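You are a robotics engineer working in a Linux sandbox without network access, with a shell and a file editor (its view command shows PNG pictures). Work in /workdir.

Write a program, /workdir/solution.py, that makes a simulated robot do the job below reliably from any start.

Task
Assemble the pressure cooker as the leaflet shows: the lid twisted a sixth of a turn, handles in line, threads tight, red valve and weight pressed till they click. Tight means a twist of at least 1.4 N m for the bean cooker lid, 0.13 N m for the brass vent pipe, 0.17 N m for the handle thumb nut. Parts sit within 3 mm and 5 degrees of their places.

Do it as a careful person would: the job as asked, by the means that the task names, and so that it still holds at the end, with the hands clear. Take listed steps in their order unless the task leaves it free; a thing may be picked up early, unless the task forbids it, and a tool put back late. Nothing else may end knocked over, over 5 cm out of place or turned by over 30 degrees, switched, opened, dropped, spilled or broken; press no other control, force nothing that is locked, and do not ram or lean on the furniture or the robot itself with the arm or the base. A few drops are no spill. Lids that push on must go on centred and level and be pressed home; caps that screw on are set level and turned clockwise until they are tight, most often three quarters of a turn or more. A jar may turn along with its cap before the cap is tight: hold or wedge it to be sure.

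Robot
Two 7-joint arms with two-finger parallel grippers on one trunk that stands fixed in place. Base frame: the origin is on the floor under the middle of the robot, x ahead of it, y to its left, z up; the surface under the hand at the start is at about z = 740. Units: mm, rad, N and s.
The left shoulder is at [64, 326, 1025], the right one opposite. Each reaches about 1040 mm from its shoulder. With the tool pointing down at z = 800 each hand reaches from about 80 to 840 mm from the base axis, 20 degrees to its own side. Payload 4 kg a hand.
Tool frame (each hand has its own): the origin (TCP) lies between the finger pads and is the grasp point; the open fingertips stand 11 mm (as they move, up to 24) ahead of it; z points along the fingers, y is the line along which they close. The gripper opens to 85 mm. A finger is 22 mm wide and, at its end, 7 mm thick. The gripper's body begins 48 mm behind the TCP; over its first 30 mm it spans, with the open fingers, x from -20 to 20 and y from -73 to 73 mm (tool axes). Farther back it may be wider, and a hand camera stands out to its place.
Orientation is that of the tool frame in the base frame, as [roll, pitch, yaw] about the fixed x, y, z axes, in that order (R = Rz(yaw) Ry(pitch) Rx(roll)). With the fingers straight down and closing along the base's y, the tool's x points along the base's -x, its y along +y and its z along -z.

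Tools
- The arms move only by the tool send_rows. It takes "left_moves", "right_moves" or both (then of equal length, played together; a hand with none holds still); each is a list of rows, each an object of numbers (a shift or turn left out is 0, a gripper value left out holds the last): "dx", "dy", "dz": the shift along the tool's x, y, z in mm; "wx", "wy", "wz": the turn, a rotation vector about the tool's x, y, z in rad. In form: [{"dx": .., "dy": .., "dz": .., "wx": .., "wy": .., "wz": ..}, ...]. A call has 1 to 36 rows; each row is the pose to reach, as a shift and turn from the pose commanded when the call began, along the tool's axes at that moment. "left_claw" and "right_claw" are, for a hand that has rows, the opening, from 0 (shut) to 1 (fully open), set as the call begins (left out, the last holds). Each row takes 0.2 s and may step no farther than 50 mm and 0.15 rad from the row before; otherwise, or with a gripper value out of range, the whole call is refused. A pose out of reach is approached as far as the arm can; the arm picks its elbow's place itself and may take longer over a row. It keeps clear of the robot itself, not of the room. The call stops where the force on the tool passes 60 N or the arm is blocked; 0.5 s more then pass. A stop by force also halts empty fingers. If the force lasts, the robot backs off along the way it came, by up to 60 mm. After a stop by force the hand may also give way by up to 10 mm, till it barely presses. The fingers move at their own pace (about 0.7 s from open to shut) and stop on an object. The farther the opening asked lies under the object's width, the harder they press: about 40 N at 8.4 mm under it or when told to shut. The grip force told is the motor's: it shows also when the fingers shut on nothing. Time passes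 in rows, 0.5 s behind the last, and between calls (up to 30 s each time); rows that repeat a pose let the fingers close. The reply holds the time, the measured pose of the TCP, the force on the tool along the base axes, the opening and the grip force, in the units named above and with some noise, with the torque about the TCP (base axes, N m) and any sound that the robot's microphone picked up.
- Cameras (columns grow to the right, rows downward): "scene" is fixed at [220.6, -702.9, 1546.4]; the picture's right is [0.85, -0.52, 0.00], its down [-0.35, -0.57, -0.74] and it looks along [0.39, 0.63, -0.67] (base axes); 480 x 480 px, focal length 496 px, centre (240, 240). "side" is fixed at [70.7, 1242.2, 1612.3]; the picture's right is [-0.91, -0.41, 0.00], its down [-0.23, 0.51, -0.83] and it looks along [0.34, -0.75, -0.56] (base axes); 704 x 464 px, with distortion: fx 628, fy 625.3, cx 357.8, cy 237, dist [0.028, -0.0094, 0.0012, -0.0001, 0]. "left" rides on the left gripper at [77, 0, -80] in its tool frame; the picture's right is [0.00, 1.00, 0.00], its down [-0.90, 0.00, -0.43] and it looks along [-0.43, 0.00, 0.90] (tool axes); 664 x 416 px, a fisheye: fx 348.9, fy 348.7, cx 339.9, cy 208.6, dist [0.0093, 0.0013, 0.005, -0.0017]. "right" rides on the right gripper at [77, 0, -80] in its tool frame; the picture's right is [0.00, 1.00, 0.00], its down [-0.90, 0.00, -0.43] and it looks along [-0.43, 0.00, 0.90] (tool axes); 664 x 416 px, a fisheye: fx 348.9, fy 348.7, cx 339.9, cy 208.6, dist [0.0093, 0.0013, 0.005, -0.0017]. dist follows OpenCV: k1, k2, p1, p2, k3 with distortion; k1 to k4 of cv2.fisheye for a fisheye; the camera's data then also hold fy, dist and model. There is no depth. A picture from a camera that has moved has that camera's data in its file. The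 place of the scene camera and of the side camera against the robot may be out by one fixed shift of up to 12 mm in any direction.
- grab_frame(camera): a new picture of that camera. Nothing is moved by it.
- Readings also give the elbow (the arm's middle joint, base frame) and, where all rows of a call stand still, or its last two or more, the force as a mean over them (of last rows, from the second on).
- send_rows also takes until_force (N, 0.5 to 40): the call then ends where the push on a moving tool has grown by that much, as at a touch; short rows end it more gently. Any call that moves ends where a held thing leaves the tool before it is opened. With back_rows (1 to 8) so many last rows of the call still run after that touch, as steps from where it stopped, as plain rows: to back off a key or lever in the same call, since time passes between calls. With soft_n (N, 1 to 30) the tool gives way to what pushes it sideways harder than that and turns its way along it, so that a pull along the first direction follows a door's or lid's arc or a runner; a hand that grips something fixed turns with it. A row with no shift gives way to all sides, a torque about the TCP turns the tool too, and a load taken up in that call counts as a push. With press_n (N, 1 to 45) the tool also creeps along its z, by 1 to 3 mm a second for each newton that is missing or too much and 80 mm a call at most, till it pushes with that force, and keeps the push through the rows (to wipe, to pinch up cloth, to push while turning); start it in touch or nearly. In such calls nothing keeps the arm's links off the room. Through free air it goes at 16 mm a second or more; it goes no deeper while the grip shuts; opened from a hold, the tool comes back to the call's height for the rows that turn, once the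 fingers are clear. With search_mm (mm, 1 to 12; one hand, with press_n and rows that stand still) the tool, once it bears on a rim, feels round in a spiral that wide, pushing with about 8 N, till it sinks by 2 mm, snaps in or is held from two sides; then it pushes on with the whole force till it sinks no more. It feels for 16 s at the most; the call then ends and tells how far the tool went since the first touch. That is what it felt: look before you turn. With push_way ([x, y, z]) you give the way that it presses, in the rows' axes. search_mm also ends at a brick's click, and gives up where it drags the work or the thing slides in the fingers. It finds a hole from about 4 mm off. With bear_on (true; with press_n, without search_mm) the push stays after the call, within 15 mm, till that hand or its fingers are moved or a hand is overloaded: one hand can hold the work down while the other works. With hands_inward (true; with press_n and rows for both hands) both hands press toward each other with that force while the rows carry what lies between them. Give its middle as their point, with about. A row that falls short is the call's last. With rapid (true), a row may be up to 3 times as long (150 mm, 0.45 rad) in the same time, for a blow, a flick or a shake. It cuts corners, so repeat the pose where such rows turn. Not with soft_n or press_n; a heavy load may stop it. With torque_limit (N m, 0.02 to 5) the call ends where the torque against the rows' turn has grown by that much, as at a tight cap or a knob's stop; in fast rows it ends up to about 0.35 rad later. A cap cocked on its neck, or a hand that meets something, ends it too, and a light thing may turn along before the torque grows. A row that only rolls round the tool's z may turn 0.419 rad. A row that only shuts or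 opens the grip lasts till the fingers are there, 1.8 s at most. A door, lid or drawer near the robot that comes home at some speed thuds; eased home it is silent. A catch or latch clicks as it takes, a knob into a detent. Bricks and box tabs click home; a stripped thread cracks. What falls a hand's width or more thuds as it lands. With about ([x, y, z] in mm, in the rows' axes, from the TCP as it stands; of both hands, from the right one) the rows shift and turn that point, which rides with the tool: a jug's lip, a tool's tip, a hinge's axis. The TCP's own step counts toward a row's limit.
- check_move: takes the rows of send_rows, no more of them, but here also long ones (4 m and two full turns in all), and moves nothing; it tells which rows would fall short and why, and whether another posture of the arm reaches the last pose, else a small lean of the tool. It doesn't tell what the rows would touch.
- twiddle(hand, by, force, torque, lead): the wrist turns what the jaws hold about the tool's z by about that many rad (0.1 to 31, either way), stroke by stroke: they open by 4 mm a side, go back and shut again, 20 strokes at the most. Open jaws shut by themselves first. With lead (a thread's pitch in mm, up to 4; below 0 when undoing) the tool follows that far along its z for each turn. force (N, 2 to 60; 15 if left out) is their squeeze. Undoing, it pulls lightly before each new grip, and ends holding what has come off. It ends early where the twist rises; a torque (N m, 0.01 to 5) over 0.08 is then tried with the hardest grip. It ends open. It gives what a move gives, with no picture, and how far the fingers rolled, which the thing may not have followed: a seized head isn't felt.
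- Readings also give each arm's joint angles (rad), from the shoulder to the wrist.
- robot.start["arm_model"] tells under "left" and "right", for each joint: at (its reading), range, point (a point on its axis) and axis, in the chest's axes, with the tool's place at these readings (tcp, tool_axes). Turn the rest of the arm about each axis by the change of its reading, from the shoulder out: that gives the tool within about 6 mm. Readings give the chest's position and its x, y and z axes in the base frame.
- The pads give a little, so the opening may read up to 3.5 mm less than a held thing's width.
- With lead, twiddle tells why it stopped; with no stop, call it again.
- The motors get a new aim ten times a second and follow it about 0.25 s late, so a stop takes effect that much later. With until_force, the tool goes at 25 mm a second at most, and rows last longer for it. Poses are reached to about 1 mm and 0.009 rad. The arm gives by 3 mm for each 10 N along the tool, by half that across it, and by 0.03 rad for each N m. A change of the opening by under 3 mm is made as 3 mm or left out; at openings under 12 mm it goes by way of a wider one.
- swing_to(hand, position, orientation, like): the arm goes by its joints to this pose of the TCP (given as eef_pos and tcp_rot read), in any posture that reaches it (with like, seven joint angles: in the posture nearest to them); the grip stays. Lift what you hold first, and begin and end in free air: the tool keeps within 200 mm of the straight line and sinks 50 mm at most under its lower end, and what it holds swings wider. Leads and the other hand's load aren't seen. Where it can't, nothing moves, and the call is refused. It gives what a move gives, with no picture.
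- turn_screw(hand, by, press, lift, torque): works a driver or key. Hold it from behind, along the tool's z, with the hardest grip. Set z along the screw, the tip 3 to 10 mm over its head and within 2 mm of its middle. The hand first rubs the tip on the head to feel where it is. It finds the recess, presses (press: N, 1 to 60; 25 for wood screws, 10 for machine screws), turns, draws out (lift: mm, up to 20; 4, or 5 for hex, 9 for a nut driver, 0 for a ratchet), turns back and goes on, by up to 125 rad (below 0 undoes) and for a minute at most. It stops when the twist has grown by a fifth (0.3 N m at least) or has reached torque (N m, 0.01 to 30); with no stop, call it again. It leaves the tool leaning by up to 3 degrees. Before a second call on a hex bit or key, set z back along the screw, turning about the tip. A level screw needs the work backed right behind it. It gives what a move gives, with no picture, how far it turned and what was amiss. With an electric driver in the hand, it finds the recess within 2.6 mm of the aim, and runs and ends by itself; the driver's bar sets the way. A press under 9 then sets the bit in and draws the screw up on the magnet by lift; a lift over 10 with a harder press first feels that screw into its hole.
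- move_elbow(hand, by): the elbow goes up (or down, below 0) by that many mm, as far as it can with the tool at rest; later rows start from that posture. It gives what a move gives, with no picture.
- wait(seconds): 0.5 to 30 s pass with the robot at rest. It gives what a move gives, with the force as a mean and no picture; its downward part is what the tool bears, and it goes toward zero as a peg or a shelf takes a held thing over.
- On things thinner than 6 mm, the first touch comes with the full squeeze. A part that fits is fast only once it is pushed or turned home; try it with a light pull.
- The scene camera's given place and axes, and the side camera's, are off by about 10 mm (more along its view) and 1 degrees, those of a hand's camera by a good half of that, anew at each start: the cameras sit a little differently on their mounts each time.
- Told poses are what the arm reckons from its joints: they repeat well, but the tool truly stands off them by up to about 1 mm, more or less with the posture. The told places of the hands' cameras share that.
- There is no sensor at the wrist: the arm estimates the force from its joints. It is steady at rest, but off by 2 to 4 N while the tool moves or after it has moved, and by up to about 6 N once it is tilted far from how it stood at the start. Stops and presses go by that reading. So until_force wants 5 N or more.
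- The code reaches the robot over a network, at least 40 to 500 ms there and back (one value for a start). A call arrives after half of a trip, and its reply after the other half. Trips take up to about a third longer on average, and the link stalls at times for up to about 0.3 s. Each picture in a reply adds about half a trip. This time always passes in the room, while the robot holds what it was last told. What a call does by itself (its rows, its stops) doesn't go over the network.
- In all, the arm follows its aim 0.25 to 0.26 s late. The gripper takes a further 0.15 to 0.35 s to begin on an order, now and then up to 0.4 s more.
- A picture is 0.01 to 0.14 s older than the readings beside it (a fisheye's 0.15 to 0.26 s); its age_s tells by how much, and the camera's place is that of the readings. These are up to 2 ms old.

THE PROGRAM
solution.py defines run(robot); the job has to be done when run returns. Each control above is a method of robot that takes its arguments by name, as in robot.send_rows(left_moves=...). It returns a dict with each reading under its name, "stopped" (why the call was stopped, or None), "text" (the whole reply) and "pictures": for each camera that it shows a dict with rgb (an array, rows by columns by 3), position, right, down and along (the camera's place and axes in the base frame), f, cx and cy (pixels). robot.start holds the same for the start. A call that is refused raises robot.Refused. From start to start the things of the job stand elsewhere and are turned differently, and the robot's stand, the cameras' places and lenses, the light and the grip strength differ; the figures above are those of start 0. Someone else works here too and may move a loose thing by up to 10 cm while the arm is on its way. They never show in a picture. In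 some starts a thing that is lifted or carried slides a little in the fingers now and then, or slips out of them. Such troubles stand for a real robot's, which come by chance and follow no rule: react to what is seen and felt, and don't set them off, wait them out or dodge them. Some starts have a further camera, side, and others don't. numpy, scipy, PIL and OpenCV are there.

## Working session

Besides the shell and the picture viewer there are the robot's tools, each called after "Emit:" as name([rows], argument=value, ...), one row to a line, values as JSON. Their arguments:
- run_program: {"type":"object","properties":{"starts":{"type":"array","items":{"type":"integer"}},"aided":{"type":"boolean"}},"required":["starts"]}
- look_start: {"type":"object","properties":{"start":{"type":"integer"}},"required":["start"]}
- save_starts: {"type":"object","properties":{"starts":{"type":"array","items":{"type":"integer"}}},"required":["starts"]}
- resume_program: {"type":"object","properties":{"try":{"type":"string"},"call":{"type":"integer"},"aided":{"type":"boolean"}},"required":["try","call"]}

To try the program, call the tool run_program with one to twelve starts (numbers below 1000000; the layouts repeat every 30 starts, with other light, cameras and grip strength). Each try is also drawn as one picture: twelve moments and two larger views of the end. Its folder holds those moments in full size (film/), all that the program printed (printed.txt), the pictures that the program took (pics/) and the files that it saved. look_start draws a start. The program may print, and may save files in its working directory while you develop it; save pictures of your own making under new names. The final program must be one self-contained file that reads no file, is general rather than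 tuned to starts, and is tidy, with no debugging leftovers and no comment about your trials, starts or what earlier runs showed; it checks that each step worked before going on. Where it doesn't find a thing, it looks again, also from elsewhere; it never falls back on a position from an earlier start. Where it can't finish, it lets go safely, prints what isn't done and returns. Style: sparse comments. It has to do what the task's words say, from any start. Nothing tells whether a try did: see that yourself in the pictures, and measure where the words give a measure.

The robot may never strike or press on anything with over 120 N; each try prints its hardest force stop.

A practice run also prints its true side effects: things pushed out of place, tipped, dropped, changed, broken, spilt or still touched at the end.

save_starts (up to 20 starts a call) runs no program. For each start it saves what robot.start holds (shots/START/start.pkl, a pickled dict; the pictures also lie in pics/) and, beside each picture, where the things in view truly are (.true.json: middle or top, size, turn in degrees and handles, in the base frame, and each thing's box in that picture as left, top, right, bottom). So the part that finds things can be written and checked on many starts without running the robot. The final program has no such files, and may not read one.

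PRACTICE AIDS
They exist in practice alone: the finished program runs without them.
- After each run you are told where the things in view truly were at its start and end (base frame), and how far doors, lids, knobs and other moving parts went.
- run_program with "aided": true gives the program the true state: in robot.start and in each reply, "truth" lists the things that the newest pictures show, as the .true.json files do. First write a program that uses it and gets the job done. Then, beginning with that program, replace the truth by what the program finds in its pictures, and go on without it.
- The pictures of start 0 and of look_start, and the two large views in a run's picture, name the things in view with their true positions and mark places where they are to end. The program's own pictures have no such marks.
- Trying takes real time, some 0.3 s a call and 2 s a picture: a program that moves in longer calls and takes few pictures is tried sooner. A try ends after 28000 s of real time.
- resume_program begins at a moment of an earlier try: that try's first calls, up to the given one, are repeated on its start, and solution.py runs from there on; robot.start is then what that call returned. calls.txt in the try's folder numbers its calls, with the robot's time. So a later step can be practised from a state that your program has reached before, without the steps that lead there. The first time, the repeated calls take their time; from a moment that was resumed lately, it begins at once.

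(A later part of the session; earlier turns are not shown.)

```bash
cd /workdir; cat > dev/cam.py <<'E'
import numpy as np, cv2
from scipy.spatial.transform import Rotation as Rot
def axes(c): return np.array([c['right'],c['down'],c['along']],float)
def project(c,P):
    P=np.asarray(P,float); q=(P-np.asarray(c['position']))@axes(c).T
    fy=c.get('fy',c['f'])
    if c.get('model')=='fisheye':
        r=np.hypot(q[...,0],q[...,1])+1e-9; t=np.arctan2(r,q[...,2]); k=c['dist']
        td=t*(1+k[0]*t**2+k[1]*t**4+k[2]*t**6+k[3]*t**8)
        return np.stack([c['f']*td*q[...,0]/r+c['cx'],fy*td*q[...,1]/r+c['cy']],-1)
    x=q[...,0]/q[...,2];y=q[...,1]/q[...,2]
    if 'dist' in c:
        k1,k2,p1,p2,k3=c['dist']; r2=x*x+y*y; s=1+k1*r2+k2*r2**2+k3*r2**3
        x,y=x*s+2*p1*x*y+p2*(r2+2*x*x),y*s+p1*(r2+2*y*y)+2*p2*x*y
    return np.stack([c['f']*x+c['cx'],fy*y+c['cy']],-1)
def ray(c,uv):
    uv=np.asarray(uv,float); x=(uv[...,0]-c['cx'])/c['f']; y=(uv[...,1]-c['cy'])/c.get('fy',c['f'])
    if c.get('model')=='fisheye':
        td=np.hypot(x,y)+1e-9;t=td.copy();k=c['dist']
        for _ in range(6): t=td/(1+k[0]*t**2+k[1]*t**4+k[2]*t**6+k[3]*t**8)
        d=np.stack([np.sin(t)*x/td,np.sin(t)*y/td,np.cos(t)],-1)
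    else:
        d=np.stack([x,y,np.ones_like(x)],-1); d/=np.linalg.norm(d,axis=-1,keepdims=True)
    return d@axes(c)
def tri(obs):
    A=np.zeros((3,3));b=np.zeros(3)
    for c,uv in obs:
        d=ray(c,uv);M=np.eye(3)-np.outer(d,d);A+=M;b+=M@np.asarray(c['position'])
    return np.linalg.solve(A,b)
def onz(c,uv,z):
    d=ray(c,uv);p=np.asarray(c['position'],float)
    return p+d*((z-p[2])/d[...,2:3])
E
python3 -c "
import sys,pickle;sys.path.insert(0,'dev')
from cam import *
P=pickle.load(open('shots/0/start.pkl','rb'))['pictures']
for a,b in [((316,65),(130,117)),((418,140),(258,86)),((262,158),(190,258))]:
    print(tri([(P['scene'],a),(P['side'],b)]))
print(onz(P['scene'],(335,252),740))
"

```

```text
[1050.566965    266.08914049 1039.83060868]
[ 988.89824563 -132.64773383 1010.3311281 ]
[917.50480445 320.6206412  750.67187996]
[856.65221155 -92.40455837 740.        ]
```

```bash
cd /workdir; cat > dev/mot.py <<'E'
import pickle, math, time
DOWN=np.diag([-1.,1.,-1.])
def Rz(a): return Rot.from_rotvec([0,0,a]).as_matrix()
def Ry(a): return Rot.from_rotvec([0,a,0]).as_matrix()
def Rx(a): return Rot.from_rotvec([a,0,0]).as_matrix()
class Bot:
    def __init__(s,robot):
        s.r=robot; s.last=robot.start; s.n=0; s.truth={}
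        s.note(robot.start)
    def note(s,rep):
        if 'left_eef_pos' in rep: s.last=rep
        for t in rep.get('truth') or []:
            s.truth[t['name']]=t
        return rep
    def pose(s,h): return np.array(s.last[h+'_eef_pos'],float),Rot.from_euler('xyz',s.last[h+'_tcp_rot']).as_matrix()
    def rows(s,h,p,R,step=45,astep=0.14):
        p0,R0=s.pose(h); d=R0.T@(np.asarray(p,float)-p0); w=Rot.from_matrix(R0.T@R).as_rotvec()
        n=max(1,int(math.ceil(max(np.linalg.norm(d)/step,np.linalg.norm(w)/astep))))
        return [dict(zip(('dx','dy','dz','wx','wy','wz'),map(float,np.r_[d,w]*(i+1)/n))) for i in range(n)]
    def go(s,h,p,R=None,step=45,claw=None,**kw):
        if R is None: R=s.pose(h)[1]
        while True:
            rows=s.rows(h,p,R,step)
            a={h+'_moves':rows[:36]}
            if claw is not None: a[h+'_claw']=claw
            rep=s.note(s.r.send_rows(**a,**kw))
            if len(rows)<=36 or rep['stopped']: break
        print('go',h,np.round(p,1),'->',rep[h+'_eef_pos'],rep[h+'_tcp_rot'],'F',rep[h+'_ft_force'],'gap',rep[h+'_finger_gap'],rep['stopped'],list(rep.get('pictures') or []))
        return rep
    def pic(s,c,name=None):
        rep=s.note(s.r.grab_frame(camera=c)); p=rep['pictures'][c]
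        if name: pickle.dump(dict(p,truth=rep.get('truth')),open(name+'.pkl','wb'))
        return p
E
cat > dev/e1.py <<'E'
def run(robot):
    b=Bot(robot)
    print(robot.start.keys()); print(robot.start.get('truth'))
    h='left'
    for i,(cp,tilt) in enumerate([((700,85,1020),40),((800,190,1000),42),((790,90,1000),42),((780,-10,1000),42),((770,190,930),36),((760,90,940),34),((750,-10,930),36)]):
        R=Rz(-0.15)@Ry(-math.radians(tilt))@DOWN
        p=np.array(cp)-R@np.array([77,0,-80])
        rep=b.go(h,p,R)
        if i==0: print(rep['text'])
        b.pic(h,f'leaf{i}')
        if i==0: print(b.last['text'])
E
cat dev/cam.py dev/mot.py dev/e1.py > solution.py
```

```text
(no output)
```

Emit:
run_program(starts=[0], aided=true)

```text
start 0: the program ran to its end; ended at 12 s after 14 calls; force stops 0; side effects: none; picture: runs/004_start0/film.png
truly, at the start (base frame, mm): bean cooker pot middle [642.0, 86.0, 801.0], turned -82.0 degrees; cooker sealing ring middle [673.0, -304.0, 745.0], turned 55.0 degrees; cooker lid handle middle [444.0, 255.0, 749.0], turned 78.0 degrees; valve washer middle [437.0, -97.0, 759.0], turned -87.0 degrees; bean cooker lid middle [648.0, 481.0, 773.0], turned -107.0 degrees; handle thumb nut middle [467.0, -173.0, 756.0], turned -87.0 degrees; red safety valve middle [585.0, -384.0, 750.0], turned 62.0 degrees; brass vent pipe middle [700.0, -346.0, 749.0], turned 47.0 degrees; valve weight middle [642.0, -290.0, 759.0], turned 2.0 degrees; valve board middle [440.0, -152.0, 753.0], turned -87.0 degrees
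truly, at the end (base frame, mm): bean cooker pot middle [642.0, 86.0, 801.0], turned -82.0 degrees; cooker sealing ring middle [673.0, -304.0, 745.0], turned 55.0 degrees; cooker lid handle middle [444.0, 255.0, 749.0], turned 78.0 degrees; valve washer middle [437.0, -97.0, 759.0], turned -87.0 degrees; bean cooker lid middle [648.0, 481.0, 773.0], turned -107.0 degrees; handle thumb nut middle [467.0, -173.0, 756.0], turned -87.0 degrees; red safety valve middle [585.0, -384.0, 750.0], turned 62.0 degrees; brass vent pipe middle [700.0, -346.0, 749.0], turned 47.0 degrees; valve weight middle [642.0, -290.0, 759.0], turned 2.0 degrees; pressure cooker leaflet middle [975.0, 85.0, 873.0], turned -98.0 degrees; valve board middle [440.0, -152.0, 753.0], turned -87.0 degrees
], 'yaw': 2.0, 'tilt': 134, 'foot_top_z': [734.0, 785.0]}, {'name': 'valve board', 'centre': [440.0, -152.0, 753.0], 'size': [280.0, 70.0, 26.0], 'yaw': -87.0, 'tilt': 0, 'foot_top_z': [740.0, 766.0]}]
go left [ 809.2   68.5 1008.2] -> [808.4, 68.4, 1007.9] [3.14, 0.688, 2.991] F [1.3, -2.2, 0.4] gap 85.3 None []
clock: 2.9
left_eef_pos: [808.4, 68.4, 1007.9]
left_tcp_rot: [3.14, 0.688, 2.991]
left_ft_force: [1.3, -2.2, 0.4]
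left_moment: [0.06, 0.17, 0.21]
left_finger_gap: 85.3
left_grasp_force: 0.1
left_joint angles: [3.061, -1.044, 1.899, 1.065, 1.466, 1.086, 2.269]
left_elbow: [420.9, 345.0, 1241.9]
right_eef_pos: [431.1, -159.8, 1094.4]
right_tcp_rot: [3.141, 0.002, -3.14]
right_ft_force: [-0.1, 1.0, 0.0]
right_moment: [-0.17, -0.06, 0.0]
right_finger_gap: 85.3
right_grasp_force: 0.1
right_joint angles: [-0.136, 0.318, -0.792, 1.421, 0.225, 1.494, 2.494]
right_elbow: [185.0, -353.8, 1425.9]
left joints allow a turn about the tool's z of: [0.698, -5.236]
chest position: [-0.0, -0.1, 1024.9]
chest axes: [[1.0, 0.0, 0.0], [0.0, 1.0, 0.0], [0.0, 0.0, 1.0]]
clock: 2.9
left_eef_pos: [808.4, 68.4, 1007.9]
left_tcp_rot: [3.14, 0.688, 2.991]
left_ft_force: [1.3, -2.2, 0.4]
left_moment: [0.06, 0.17, 0.21]
left_finger_gap: 85.3
left_grasp_force: 0.1
left_joint angles: [3.061, -1.044, 1.899, 1.065, 1.466, 1.086, 2.269]
left_elbow: [420.9, 345.0, 1241.9]
right_eef_pos: [431.1, -159.8, 1094.4]
right_tcp_rot: [3.141, 0.002, -3.14]
right_ft_force: [-0.1, 1.0, 0.0]
right_moment: [-0.17, -0.06, 0.0]
right_finger_gap: 85.3
right_grasp_force: 0.1
right_joint angles: [-0.136, 0.318, -0.792, 1.421, 0.225, 1.494, 2.494]
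right_elbow: [185.0, -353.8, 1425.9]
left joints allow a turn about the tool's z of: [0.698, -5.236]
chest position: [-0.0, -0.1, 1024.9]
chest axes: [[1.0, 0.0, 0.0], [0.0, 1.0, 0.0], [0.0, 0.0, 1.0]]
go left [909.5 173.4 992.1] -> [910.7, 173.5, 992.7] [-3.131, 0.739, 2.995] F [2.4, -1.4, 1.9] gap 85.3 None []
go left [899.5  73.4 992.1] -> [904.8, 125.3, 991.6] [3.135, 0.742, 2.989] F [1.5, -1.5, 1.5] gap 85.3 None []
go left [889.5 -26.6 992.1] -> [904.0, 124.8, 991.7] [3.135, 0.742, 2.989] F [2.0, -1.4, 2.4] gap 85.3 None []
go left [878.1 173.7 910.5] -> [878.7, 174.1, 910.8] [-3.133, 0.628, 2.997] F [2.1, -0.8, 1.4] gap 85.3 None []
go left [867.4  73.8 916.7] -> [871.8, 113.9, 914.6] [-3.14, 0.606, 2.993] F [1.8, -2.8, 0.9] gap 85.3 None []
go left [858.1 -26.3 910.5] -> [870.5, 111.9, 913.4] [-3.138, 0.606, 2.991] F [3.9, -1.6, 1.2] gap 85.3 None []
```

```bash
cd /workdir; ls -R runs/004_start0; cat runs/004_start0/calls.txt; python3 -c "
import cv2
for i in range(7):
    pass
"
```

```text
runs/004_start0:
calls.txt
film
film.png
leaf0.pkl
leaf1.pkl
leaf2.pkl
leaf3.pkl
leaf4.pkl
leaf5.pkl
leaf6.pkl
pics
printed.txt
solution.py

runs/004_start0/film:
00_0s.png
01_0s.png
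02_6s.png
03_6s.png
04_6s.png
05_6s.png
06_12s.png
07_12s.png
08_12s.png
09_12s.png
10_12s.png
11_12s.png

runs/004_start0/pics:
000_left.json
000_left.png
000_right.json
000_right.png
000_scene.json
000_scene.png
000_side.json
000_side.png
002_left.json
002_left.png
004_left.json
004_left.png
007_left.json
007_left.png
009_left.json
009_left.png
011_left.json
011_left.png
013_left.json
013_left.png
016_left.json
016_left.png
1 2.9 s send_rows
2 3.0 s grab_frame
3 4.6 s send_rows
4 4.8 s grab_frame
5 6.4 s send_rows
6 6.6 s grab_frame
7 7.6 s send_rows
8 7.8 s grab_frame
9 9.3 s send_rows
10 9.5 s grab_frame
11 10.7 s send_rows
12 10.9 s grab_frame
13 11.8 s send_rows
14 12.0 s grab_frame
```

View /workdir/runs/004_start0/film.png

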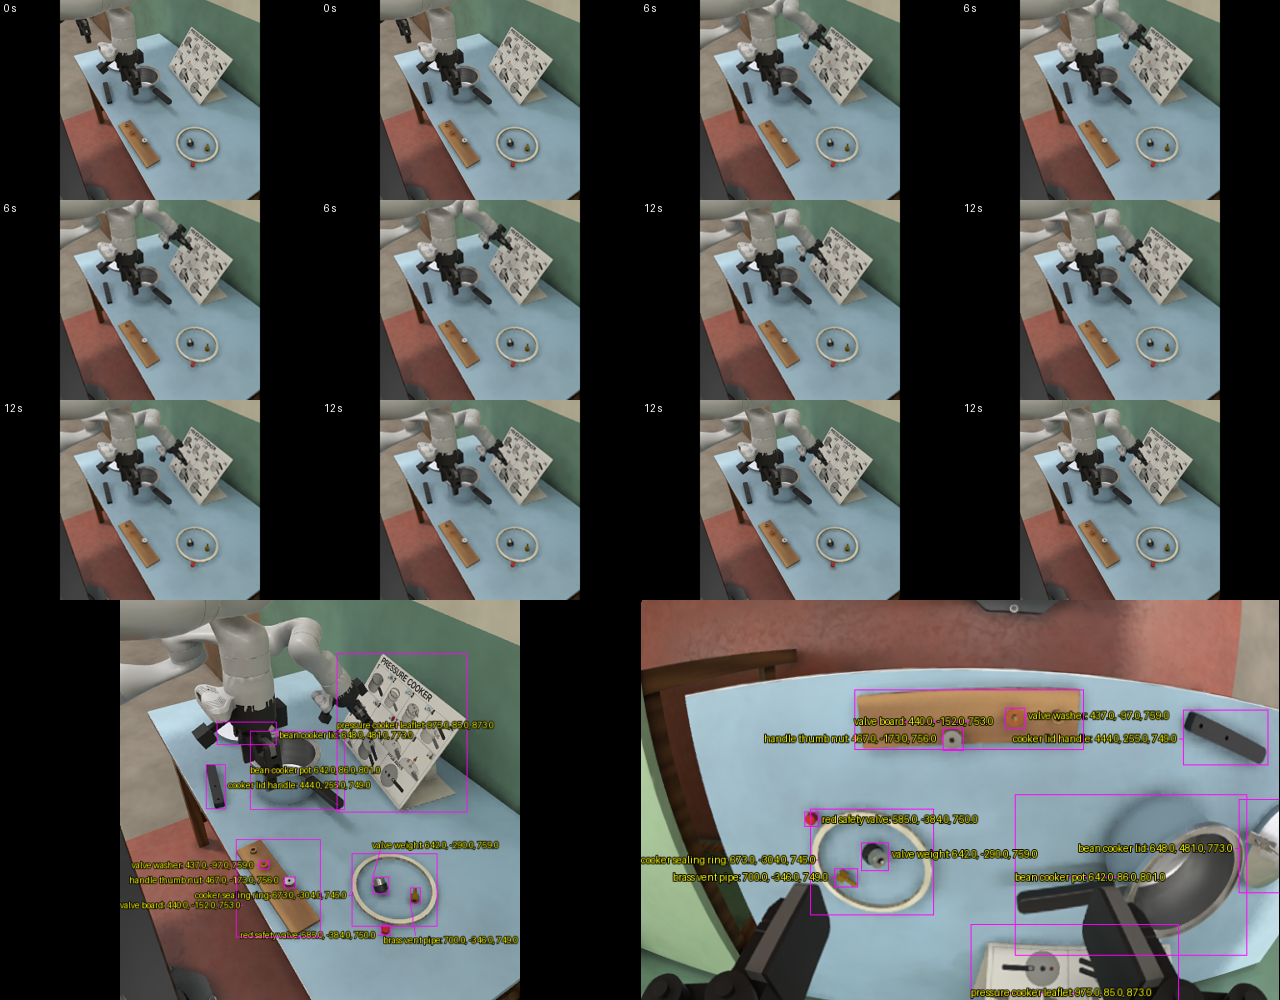

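```bash
cd /workdir; mkdir -p v; cat > dev/leaf.py <<'E'
import sys,pickle;sys.path.insert(0,'dev')
from cam import *
for i in range(7):
    p=pickle.load(open(f'runs/004_start0/leaf{i}.pkl','rb'))
    im=cv2.rotate(p['rgb'][...,::-1],cv2.ROTATE_180)
    cv2.imwrite(f'v/leaf{i}.png',cv2.resize(im,None,fx=2,fy=2,interpolation=cv2.INTER_CUBIC))
print([t for t in p['truth'] or [] if 'leaf' in t['name']])
E
python3 dev/leaf.py
```

```text
[{'name': 'pressure cooker leaflet', 'centre': [975.0, 85.0, 873.0], 'size': [420.0, 193.0, 265.0], 'yaw': -98.0, 'tilt': 0, 'foot_top_z': [740.0, 1005.0]}]
```

View /workdir/v/leaf0.png

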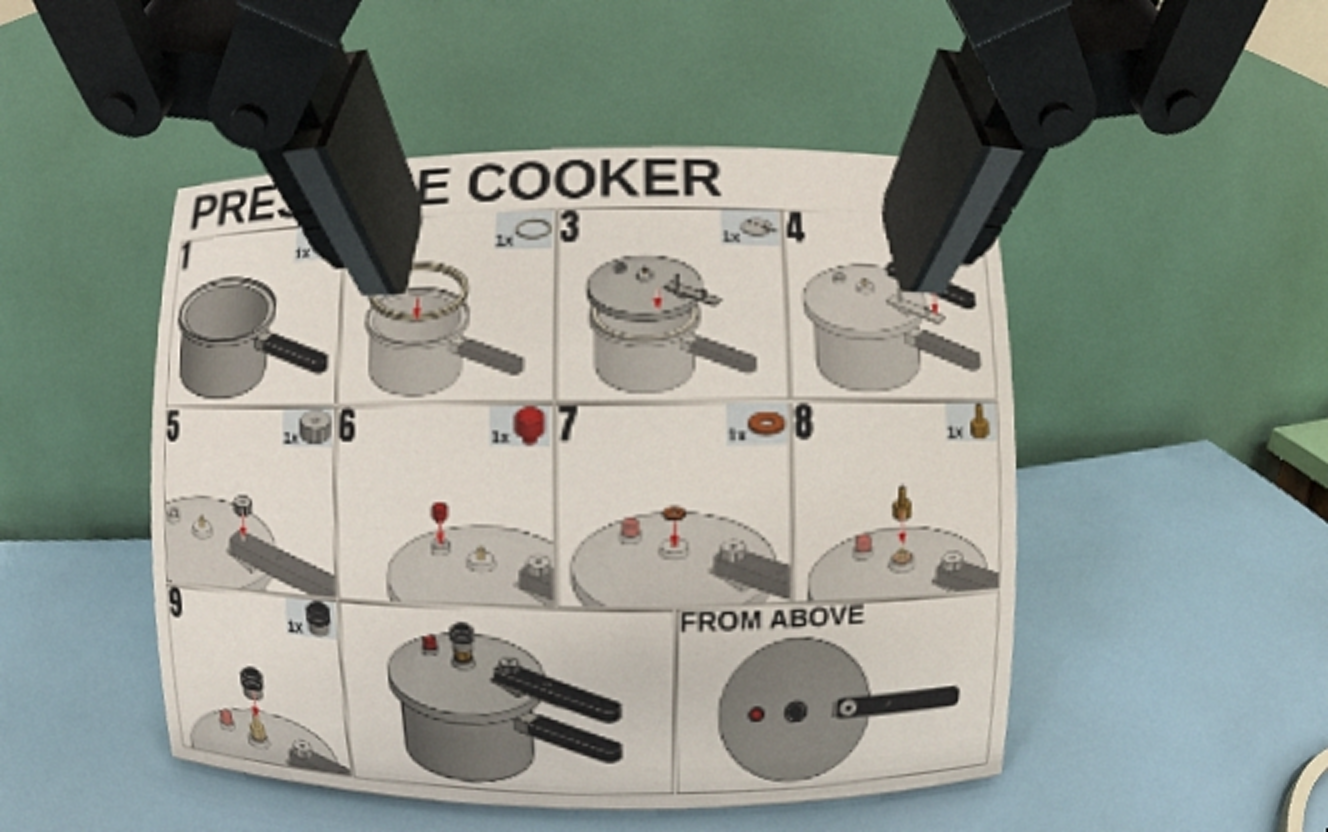

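View /workdir/v/leaf2.png

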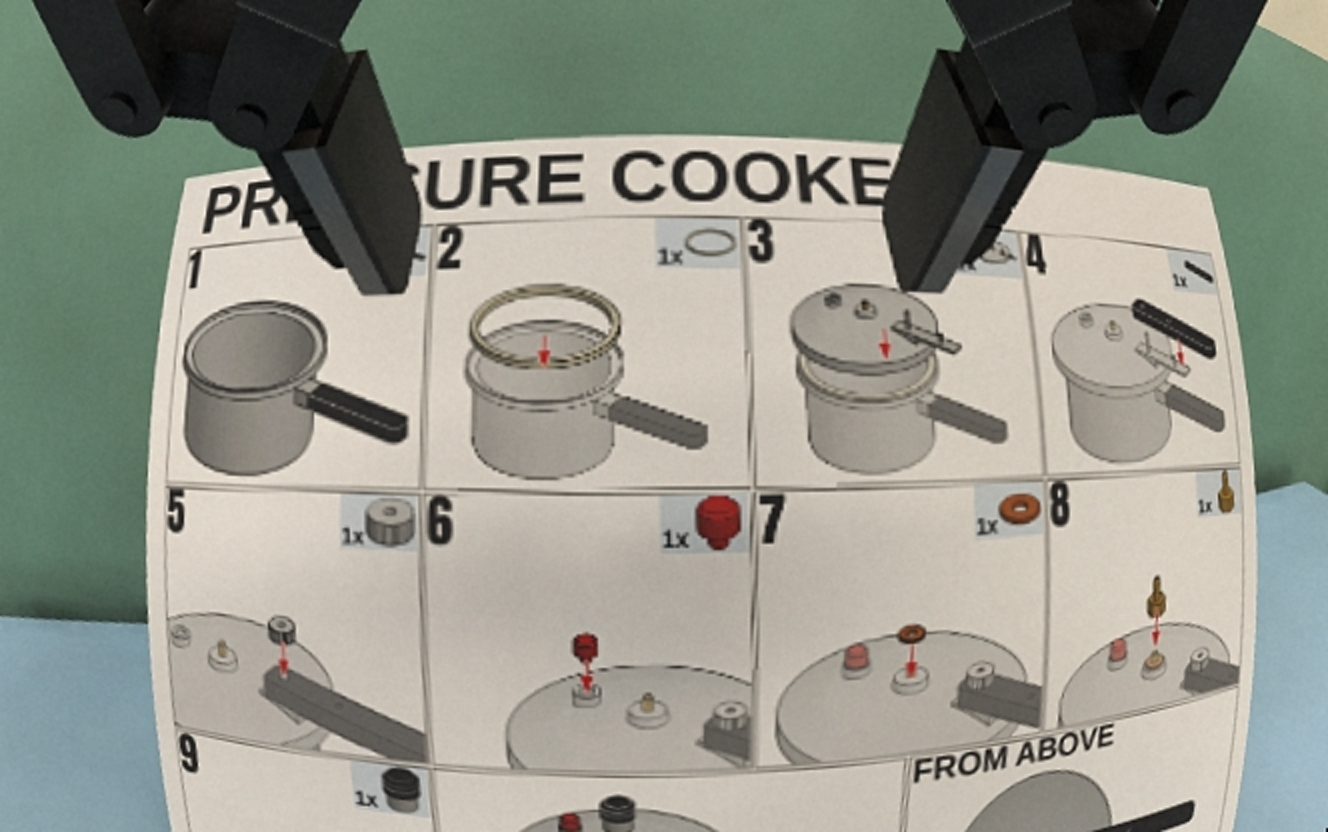

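View /workdir/v/leaf5.png

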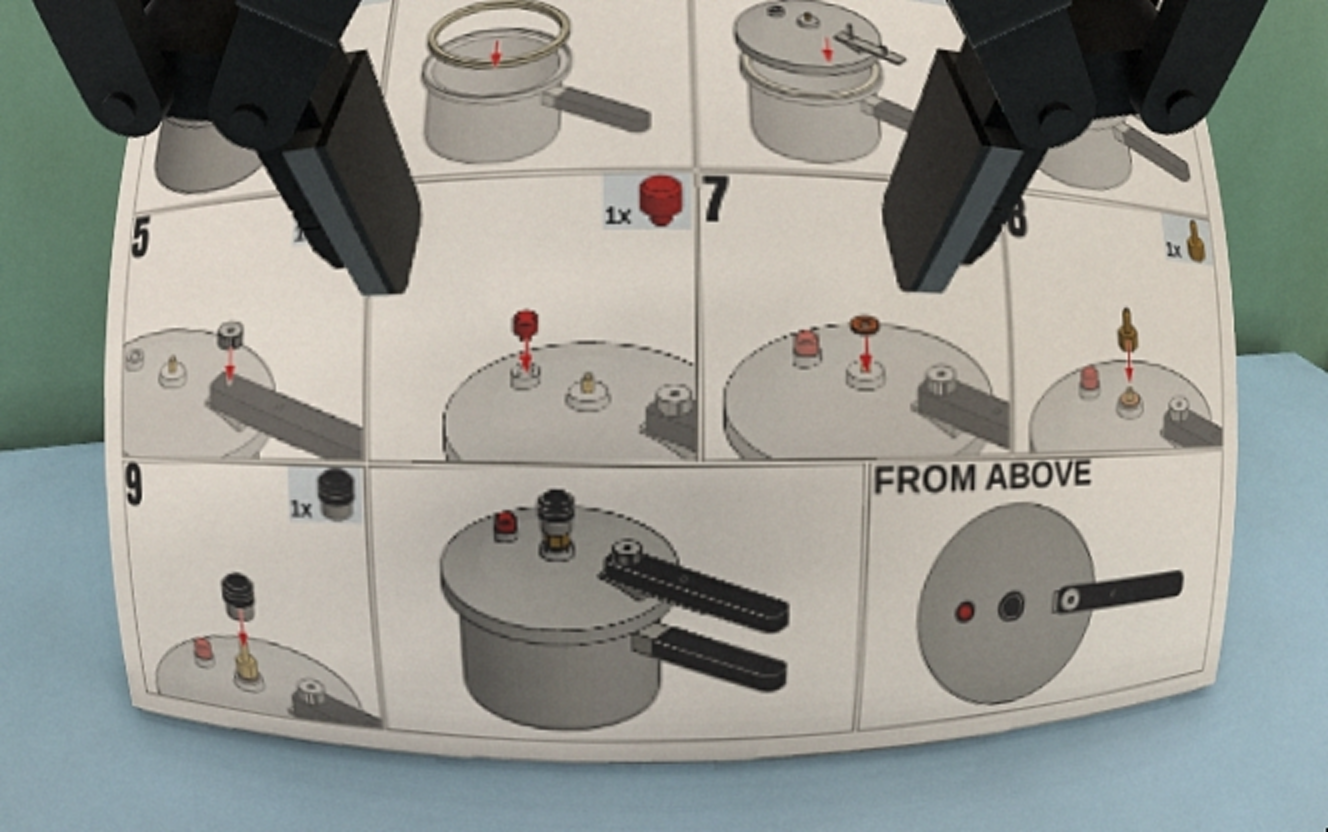

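```bash
cd /workdir; cat >> dev/mot.py <<'E'
CAMOFF=np.array([77.,0,-80]); CAMDIR=np.array([-0.4313,0,0.9022])
def viewpose(P,dist,yaw,tilt):
    # tilt: angle of the view from straight down (deg), looking along heading yaw
    R=Rz(math.radians(yaw))@Ry(-math.radians(tilt-25.5))@DOWN
    return np.asarray(P,float)-R@(CAMDIR*dist+CAMOFF),R
E
cat > dev/e2.py <<'E'
def run(robot):
    b=Bot(robot); T=b.truth
    def V(h,name,P,dist,yaw,tilt):
        p,R=viewpose(P,dist,yaw,tilt)
        b.go(h,p,R); b.note(robot.wait(seconds=0.5)); b.pic(h,name)
    def up(h,z=1000):
        p,R=b.pose(h); p[2]=z; b.go(h,p,R)
    L=np.array([657,510,770.])
    V('left','lid0',L+[0,-20,0],260,0,5)
    V('left','lid1',L+[-25,-85,15],170,0,20)
    V('left','lid2',L+[0,15,5],160,0,20)
    V('left','lid3',L+[0,15,5],170,-10,60)
    V('left','lid4',L+[-25,-85,15],170,-17,65)
    V('left','lid5',L+[-30,-30,0],260,-17,75)
    up('left')
    V('left','han0',[444,255,758],200,0,10)
    V('left','han1',[444,255,758],160,-10,45)
    up('left',1050)
    P=np.array([632,157,860.])
    V('left','pot0',P,260,0,5)
    V('left','pot1',P+[90,0,0],160,0,50)
    V('left','pot2',P+[-90,0,0],150,0,25)
    V('left','pot3',P+[0,-60,-20],320,0,70)
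    up('left',1050)
    b.go('left',[400,400,1050],DOWN)
    V('right','pot4',P+[15,-130,-20],220,0,30)
    up('right',1000)
    V('right','brd0',[440,-110,760],160,0,15)
    V('right','brd1',[440,-110,760],150,0,55)
    up('right',900)
    V('right','red0',[585,-384,750],140,0,50)
    V('right','wgt0',[660,-310,750],150,0,30)
    V('right','wgt1',[660,-310,750],150,-60,55)
    up('right',900)
    V('right','wgt2',[660,-310,750],150,50,55)
    up('right',900)
E
cat dev/cam.py dev/mot.py dev/e2.py > solution.py
```

```text
(no output)
```

Emit:
run_program(starts=[0], aided=true)

```text
start 0: the program ran to its end; ended at 85 s after 65 calls; force stops 0; side effects: none; picture: runs/005_start0/film.png
truly, at the start (base frame, mm): bean cooker pot middle [642.0, 86.0, 801.0], turned -82.0 degrees; cooker sealing ring middle [673.0, -304.0, 745.0], turned 55.0 degrees; cooker lid handle middle [444.0, 255.0, 749.0], turned 78.0 degrees; valve washer middle [437.0, -97.0, 759.0], turned -87.0 degrees; bean cooker lid middle [648.0, 481.0, 773.0], turned -107.0 degrees; handle thumb nut middle [467.0, -173.0, 756.0], turned -87.0 degrees; red safety valve middle [585.0, -384.0, 750.0], turned 62.0 degrees; brass vent pipe middle [700.0, -346.0, 749.0], turned 47.0 degrees; valve weight middle [642.0, -290.0, 759.0], turned 2.0 degrees; valve board middle [440.0, -152.0, 753.0], turned -87.0 degrees
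truly, at the end (base frame, mm): bean cooker pot middle [642.0, 86.0, 801.0], turned -82.0 degrees; cooker sealing ring middle [673.0, -304.0, 745.0], turned 55.0 degrees; cooker lid handle middle [444.0, 255.0, 749.0], turned 78.0 degrees; valve washer middle [437.0, -97.0, 759.0], turned -87.0 degrees; bean cooker lid middle [648.0, 481.0, 773.0], turned -107.0 degrees; handle thumb nut middle [467.0, -173.0, 756.0], turned -87.0 degrees; red safety valve middle [585.0, -384.0, 750.0], turned 62.0 degrees; brass vent pipe middle [700.0, -346.0, 749.0], turned 47.0 degrees; valve weight middle [642.0, -290.0, 759.0], turned 2.0 degrees; valve board middle [440.0, -152.0, 753.0], turned -87.0 degrees
 [492.8 521.  843.7] -> [493.1, 520.0, 843.8] [-3.138, 0.866, 2.842] F [2.9, -2.3, 1.7] gap 85.3 None []
go left [ 493.1  520.  1000. ] -> [492.4, 521.7, 999.6] [-3.136, 0.866, 2.842] F [2.0, -3.3, 2.5] gap 85.3 None []
go left [461.9 255.  857.3] -> [463.6, 255.4, 858.1] [3.141, -0.269, -3.14] F [-2.2, -0.2, 1.3] gap 85.3 None []
go left [430.3 257.4 821.3] -> [429.9, 257.1, 821.3] [3.138, 0.335, 2.967] F [0.9, -0.2, 2.0] gap 85.3 None []
go left [ 429.9  257.1 1050. ] -> [428.7, 257.3, 1049.5] [-3.141, 0.34, 2.967] F [1.6, 0.0, 1.8] gap 85.3 None []
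go left [ 653.2  157.  1017.1] -> [608.2, 177.4, 1022.7] [-3.134, -0.22, 3.11] F [-1.6, -1.3, 1.9] gap 85.3 None []
go left [702.6 157.  921.9] -> [702.6, 155.6, 921.1] [-3.14, 0.424, 3.14] F [0.5, -1.5, 2.0] gap 85.3 None []
go left [554.8 157.  915.2] -> [554.4, 157.4, 916.1] [-3.136, -0.005, 3.14] F [2.0, -0.3, 2.5] gap 85.3 None []
go left [442.2  97.  946.1] -> [445.4, 98.3, 945.9] [-3.142, 0.762, 3.142] F [1.0, -1.4, 0.4] gap 85.3 None []
go left [ 445.2   98.5 1050. ] -> [444.7, 99.3, 1050.0] [-3.14, 0.759, -3.135] F [3.1, -2.7, 0.5] gap 85.3 None []
go left [ 400  400 1050] -> [400.1, 399.5, 1050.2] [-3.138, 0.002, -3.14] F [-0.6, -1.8, 1.0] gap 85.3 None []
go right [619.9  27.  956.7] -> [619.8, 27.4, 955.8] [-3.14, 0.071, 3.14] F [0.9, 1.2, 0.2] gap 85.3 None []
go right [ 619.8   26.7 1000. ] -> [620.1, 27.0, 999.2] [3.14, 0.075, 3.14] F [1.6, 2.1, -0.9] gap 85.3 None []
go right [ 459.6 -110.   821.8] -> [460.0, -111.0, 822.5] [3.14, -0.176, 3.14] F [0.1, 0.2, 1.4] gap 85.3 None []
go right [ 423.5 -110.   814.2] -> [422.8, -109.9, 814.3] [-3.142, 0.515, -3.136] F [-0.3, 0.7, -0.2] gap 85.3 None []
go right [ 423.1 -110.4  900. ] -> [423.8, -110.6, 900.6] [-3.14, 0.516, -3.136] F [-0.1, 0.8, 1.9] gap 85.3 None []
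go right [ 580.9 -384.   799. ] -> [580.4, -383.5, 798.0] [3.14, 0.426, 3.14] F [-0.3, 0.6, 1.6] gap 85.3 None []
go right [ 667.9 -310.   806.1] -> [667.3, -309.6, 805.2] [3.14, 0.071, 3.141] F [-0.7, -0.6, 0.3] gap 85.3 None []
go right [ 651.7 -295.7  804.2] -> [651.2, -296.3, 804.4] [3.137, 0.513, 2.091] F [0.6, -0.3, -0.5] gap 85.3 None []
go right [ 651.3 -295.8  900. ] -> [651.4, -294.9, 899.9] [3.136, 0.513, 2.094] F [-1.5, -0.6, 1.1] gap 85.3 None []
go right [ 649.4 -322.7  804.2] -> [649.3, -321.8, 809.4] [-3.14, 0.511, -2.391] F [-0.2, 1.3, 1.0] gap 85.3 None []
go right [ 649.3 -321.7  900. ] -> [649.4, -321.3, 899.9] [-3.139, 0.51, -2.39] F [1.0, 1.8, 0.2] gap 85.3 None []
```

```bash
cd /workdir; cat > dev/view.py <<'E'
import sys,pickle;sys.path.insert(0,'/workdir/dev')
from cam import *
def load(f):
    if f.endswith('.pkl'): return pickle.load(open(f,'rb'))
    import json
    p=json.load(open(f[:-4]+'.json')); p['rgb']=cv2.imread(f)[...,::-1].copy(); return p
def sheet(ims,cols):
    h=max(i.shape[0] for i in ims);w=max(i.shape[1] for i in ims)
    rows=(len(ims)+cols-1)//cols; S=np.zeros((rows*h,cols*w,3),np.uint8)
    for k,i in enumerate(ims): S[k//cols*h:k//cols*h+i.shape[0],k%cols*w:k%cols*w+i.shape[1]]=i
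    return S
if __name__=='__main__':
    out=sys.argv[1];cols=int(sys.argv[2]);sc=float(sys.argv[3]);ims=[]
    crop=None
    for f in sys.argv[4:]:
        if f.startswith('c='): crop=[int(v) for v in f[2:].split(',')] if f[2:] else None; continue
        im=load(f)['rgb'][...,::-1]
        if crop: im=im[crop[1]:crop[3],crop[0]:crop[2]]
        im=cv2.resize(im,None,fx=sc,fy=sc,interpolation=cv2.INTER_CUBIC if sc>1 else cv2.INTER_AREA)
        cv2.putText(im,f.split('/')[-1][:-4],(3,12),0,0.45,(0,255,255),1); ims.append(im)
    cv2.imwrite(out,sheet(ims,cols))
E
R=runs/005_start0; python3 dev/view.py v/a.png 2 1.15 $R/lid{0,1,2,3,4,5}.pkl;  python3 dev/view.py v/b.png 2 1.15 $R/pot{0,1,2,3,4}.pkl $R/han0.pkl; python3 dev/view.py v/c.png 3 2 c=210,100,470,320 $R/brd{0,1}.pkl $R/red0.pkl $R/wgt{0,1,2}.pkl
```

```text
(no output)
```

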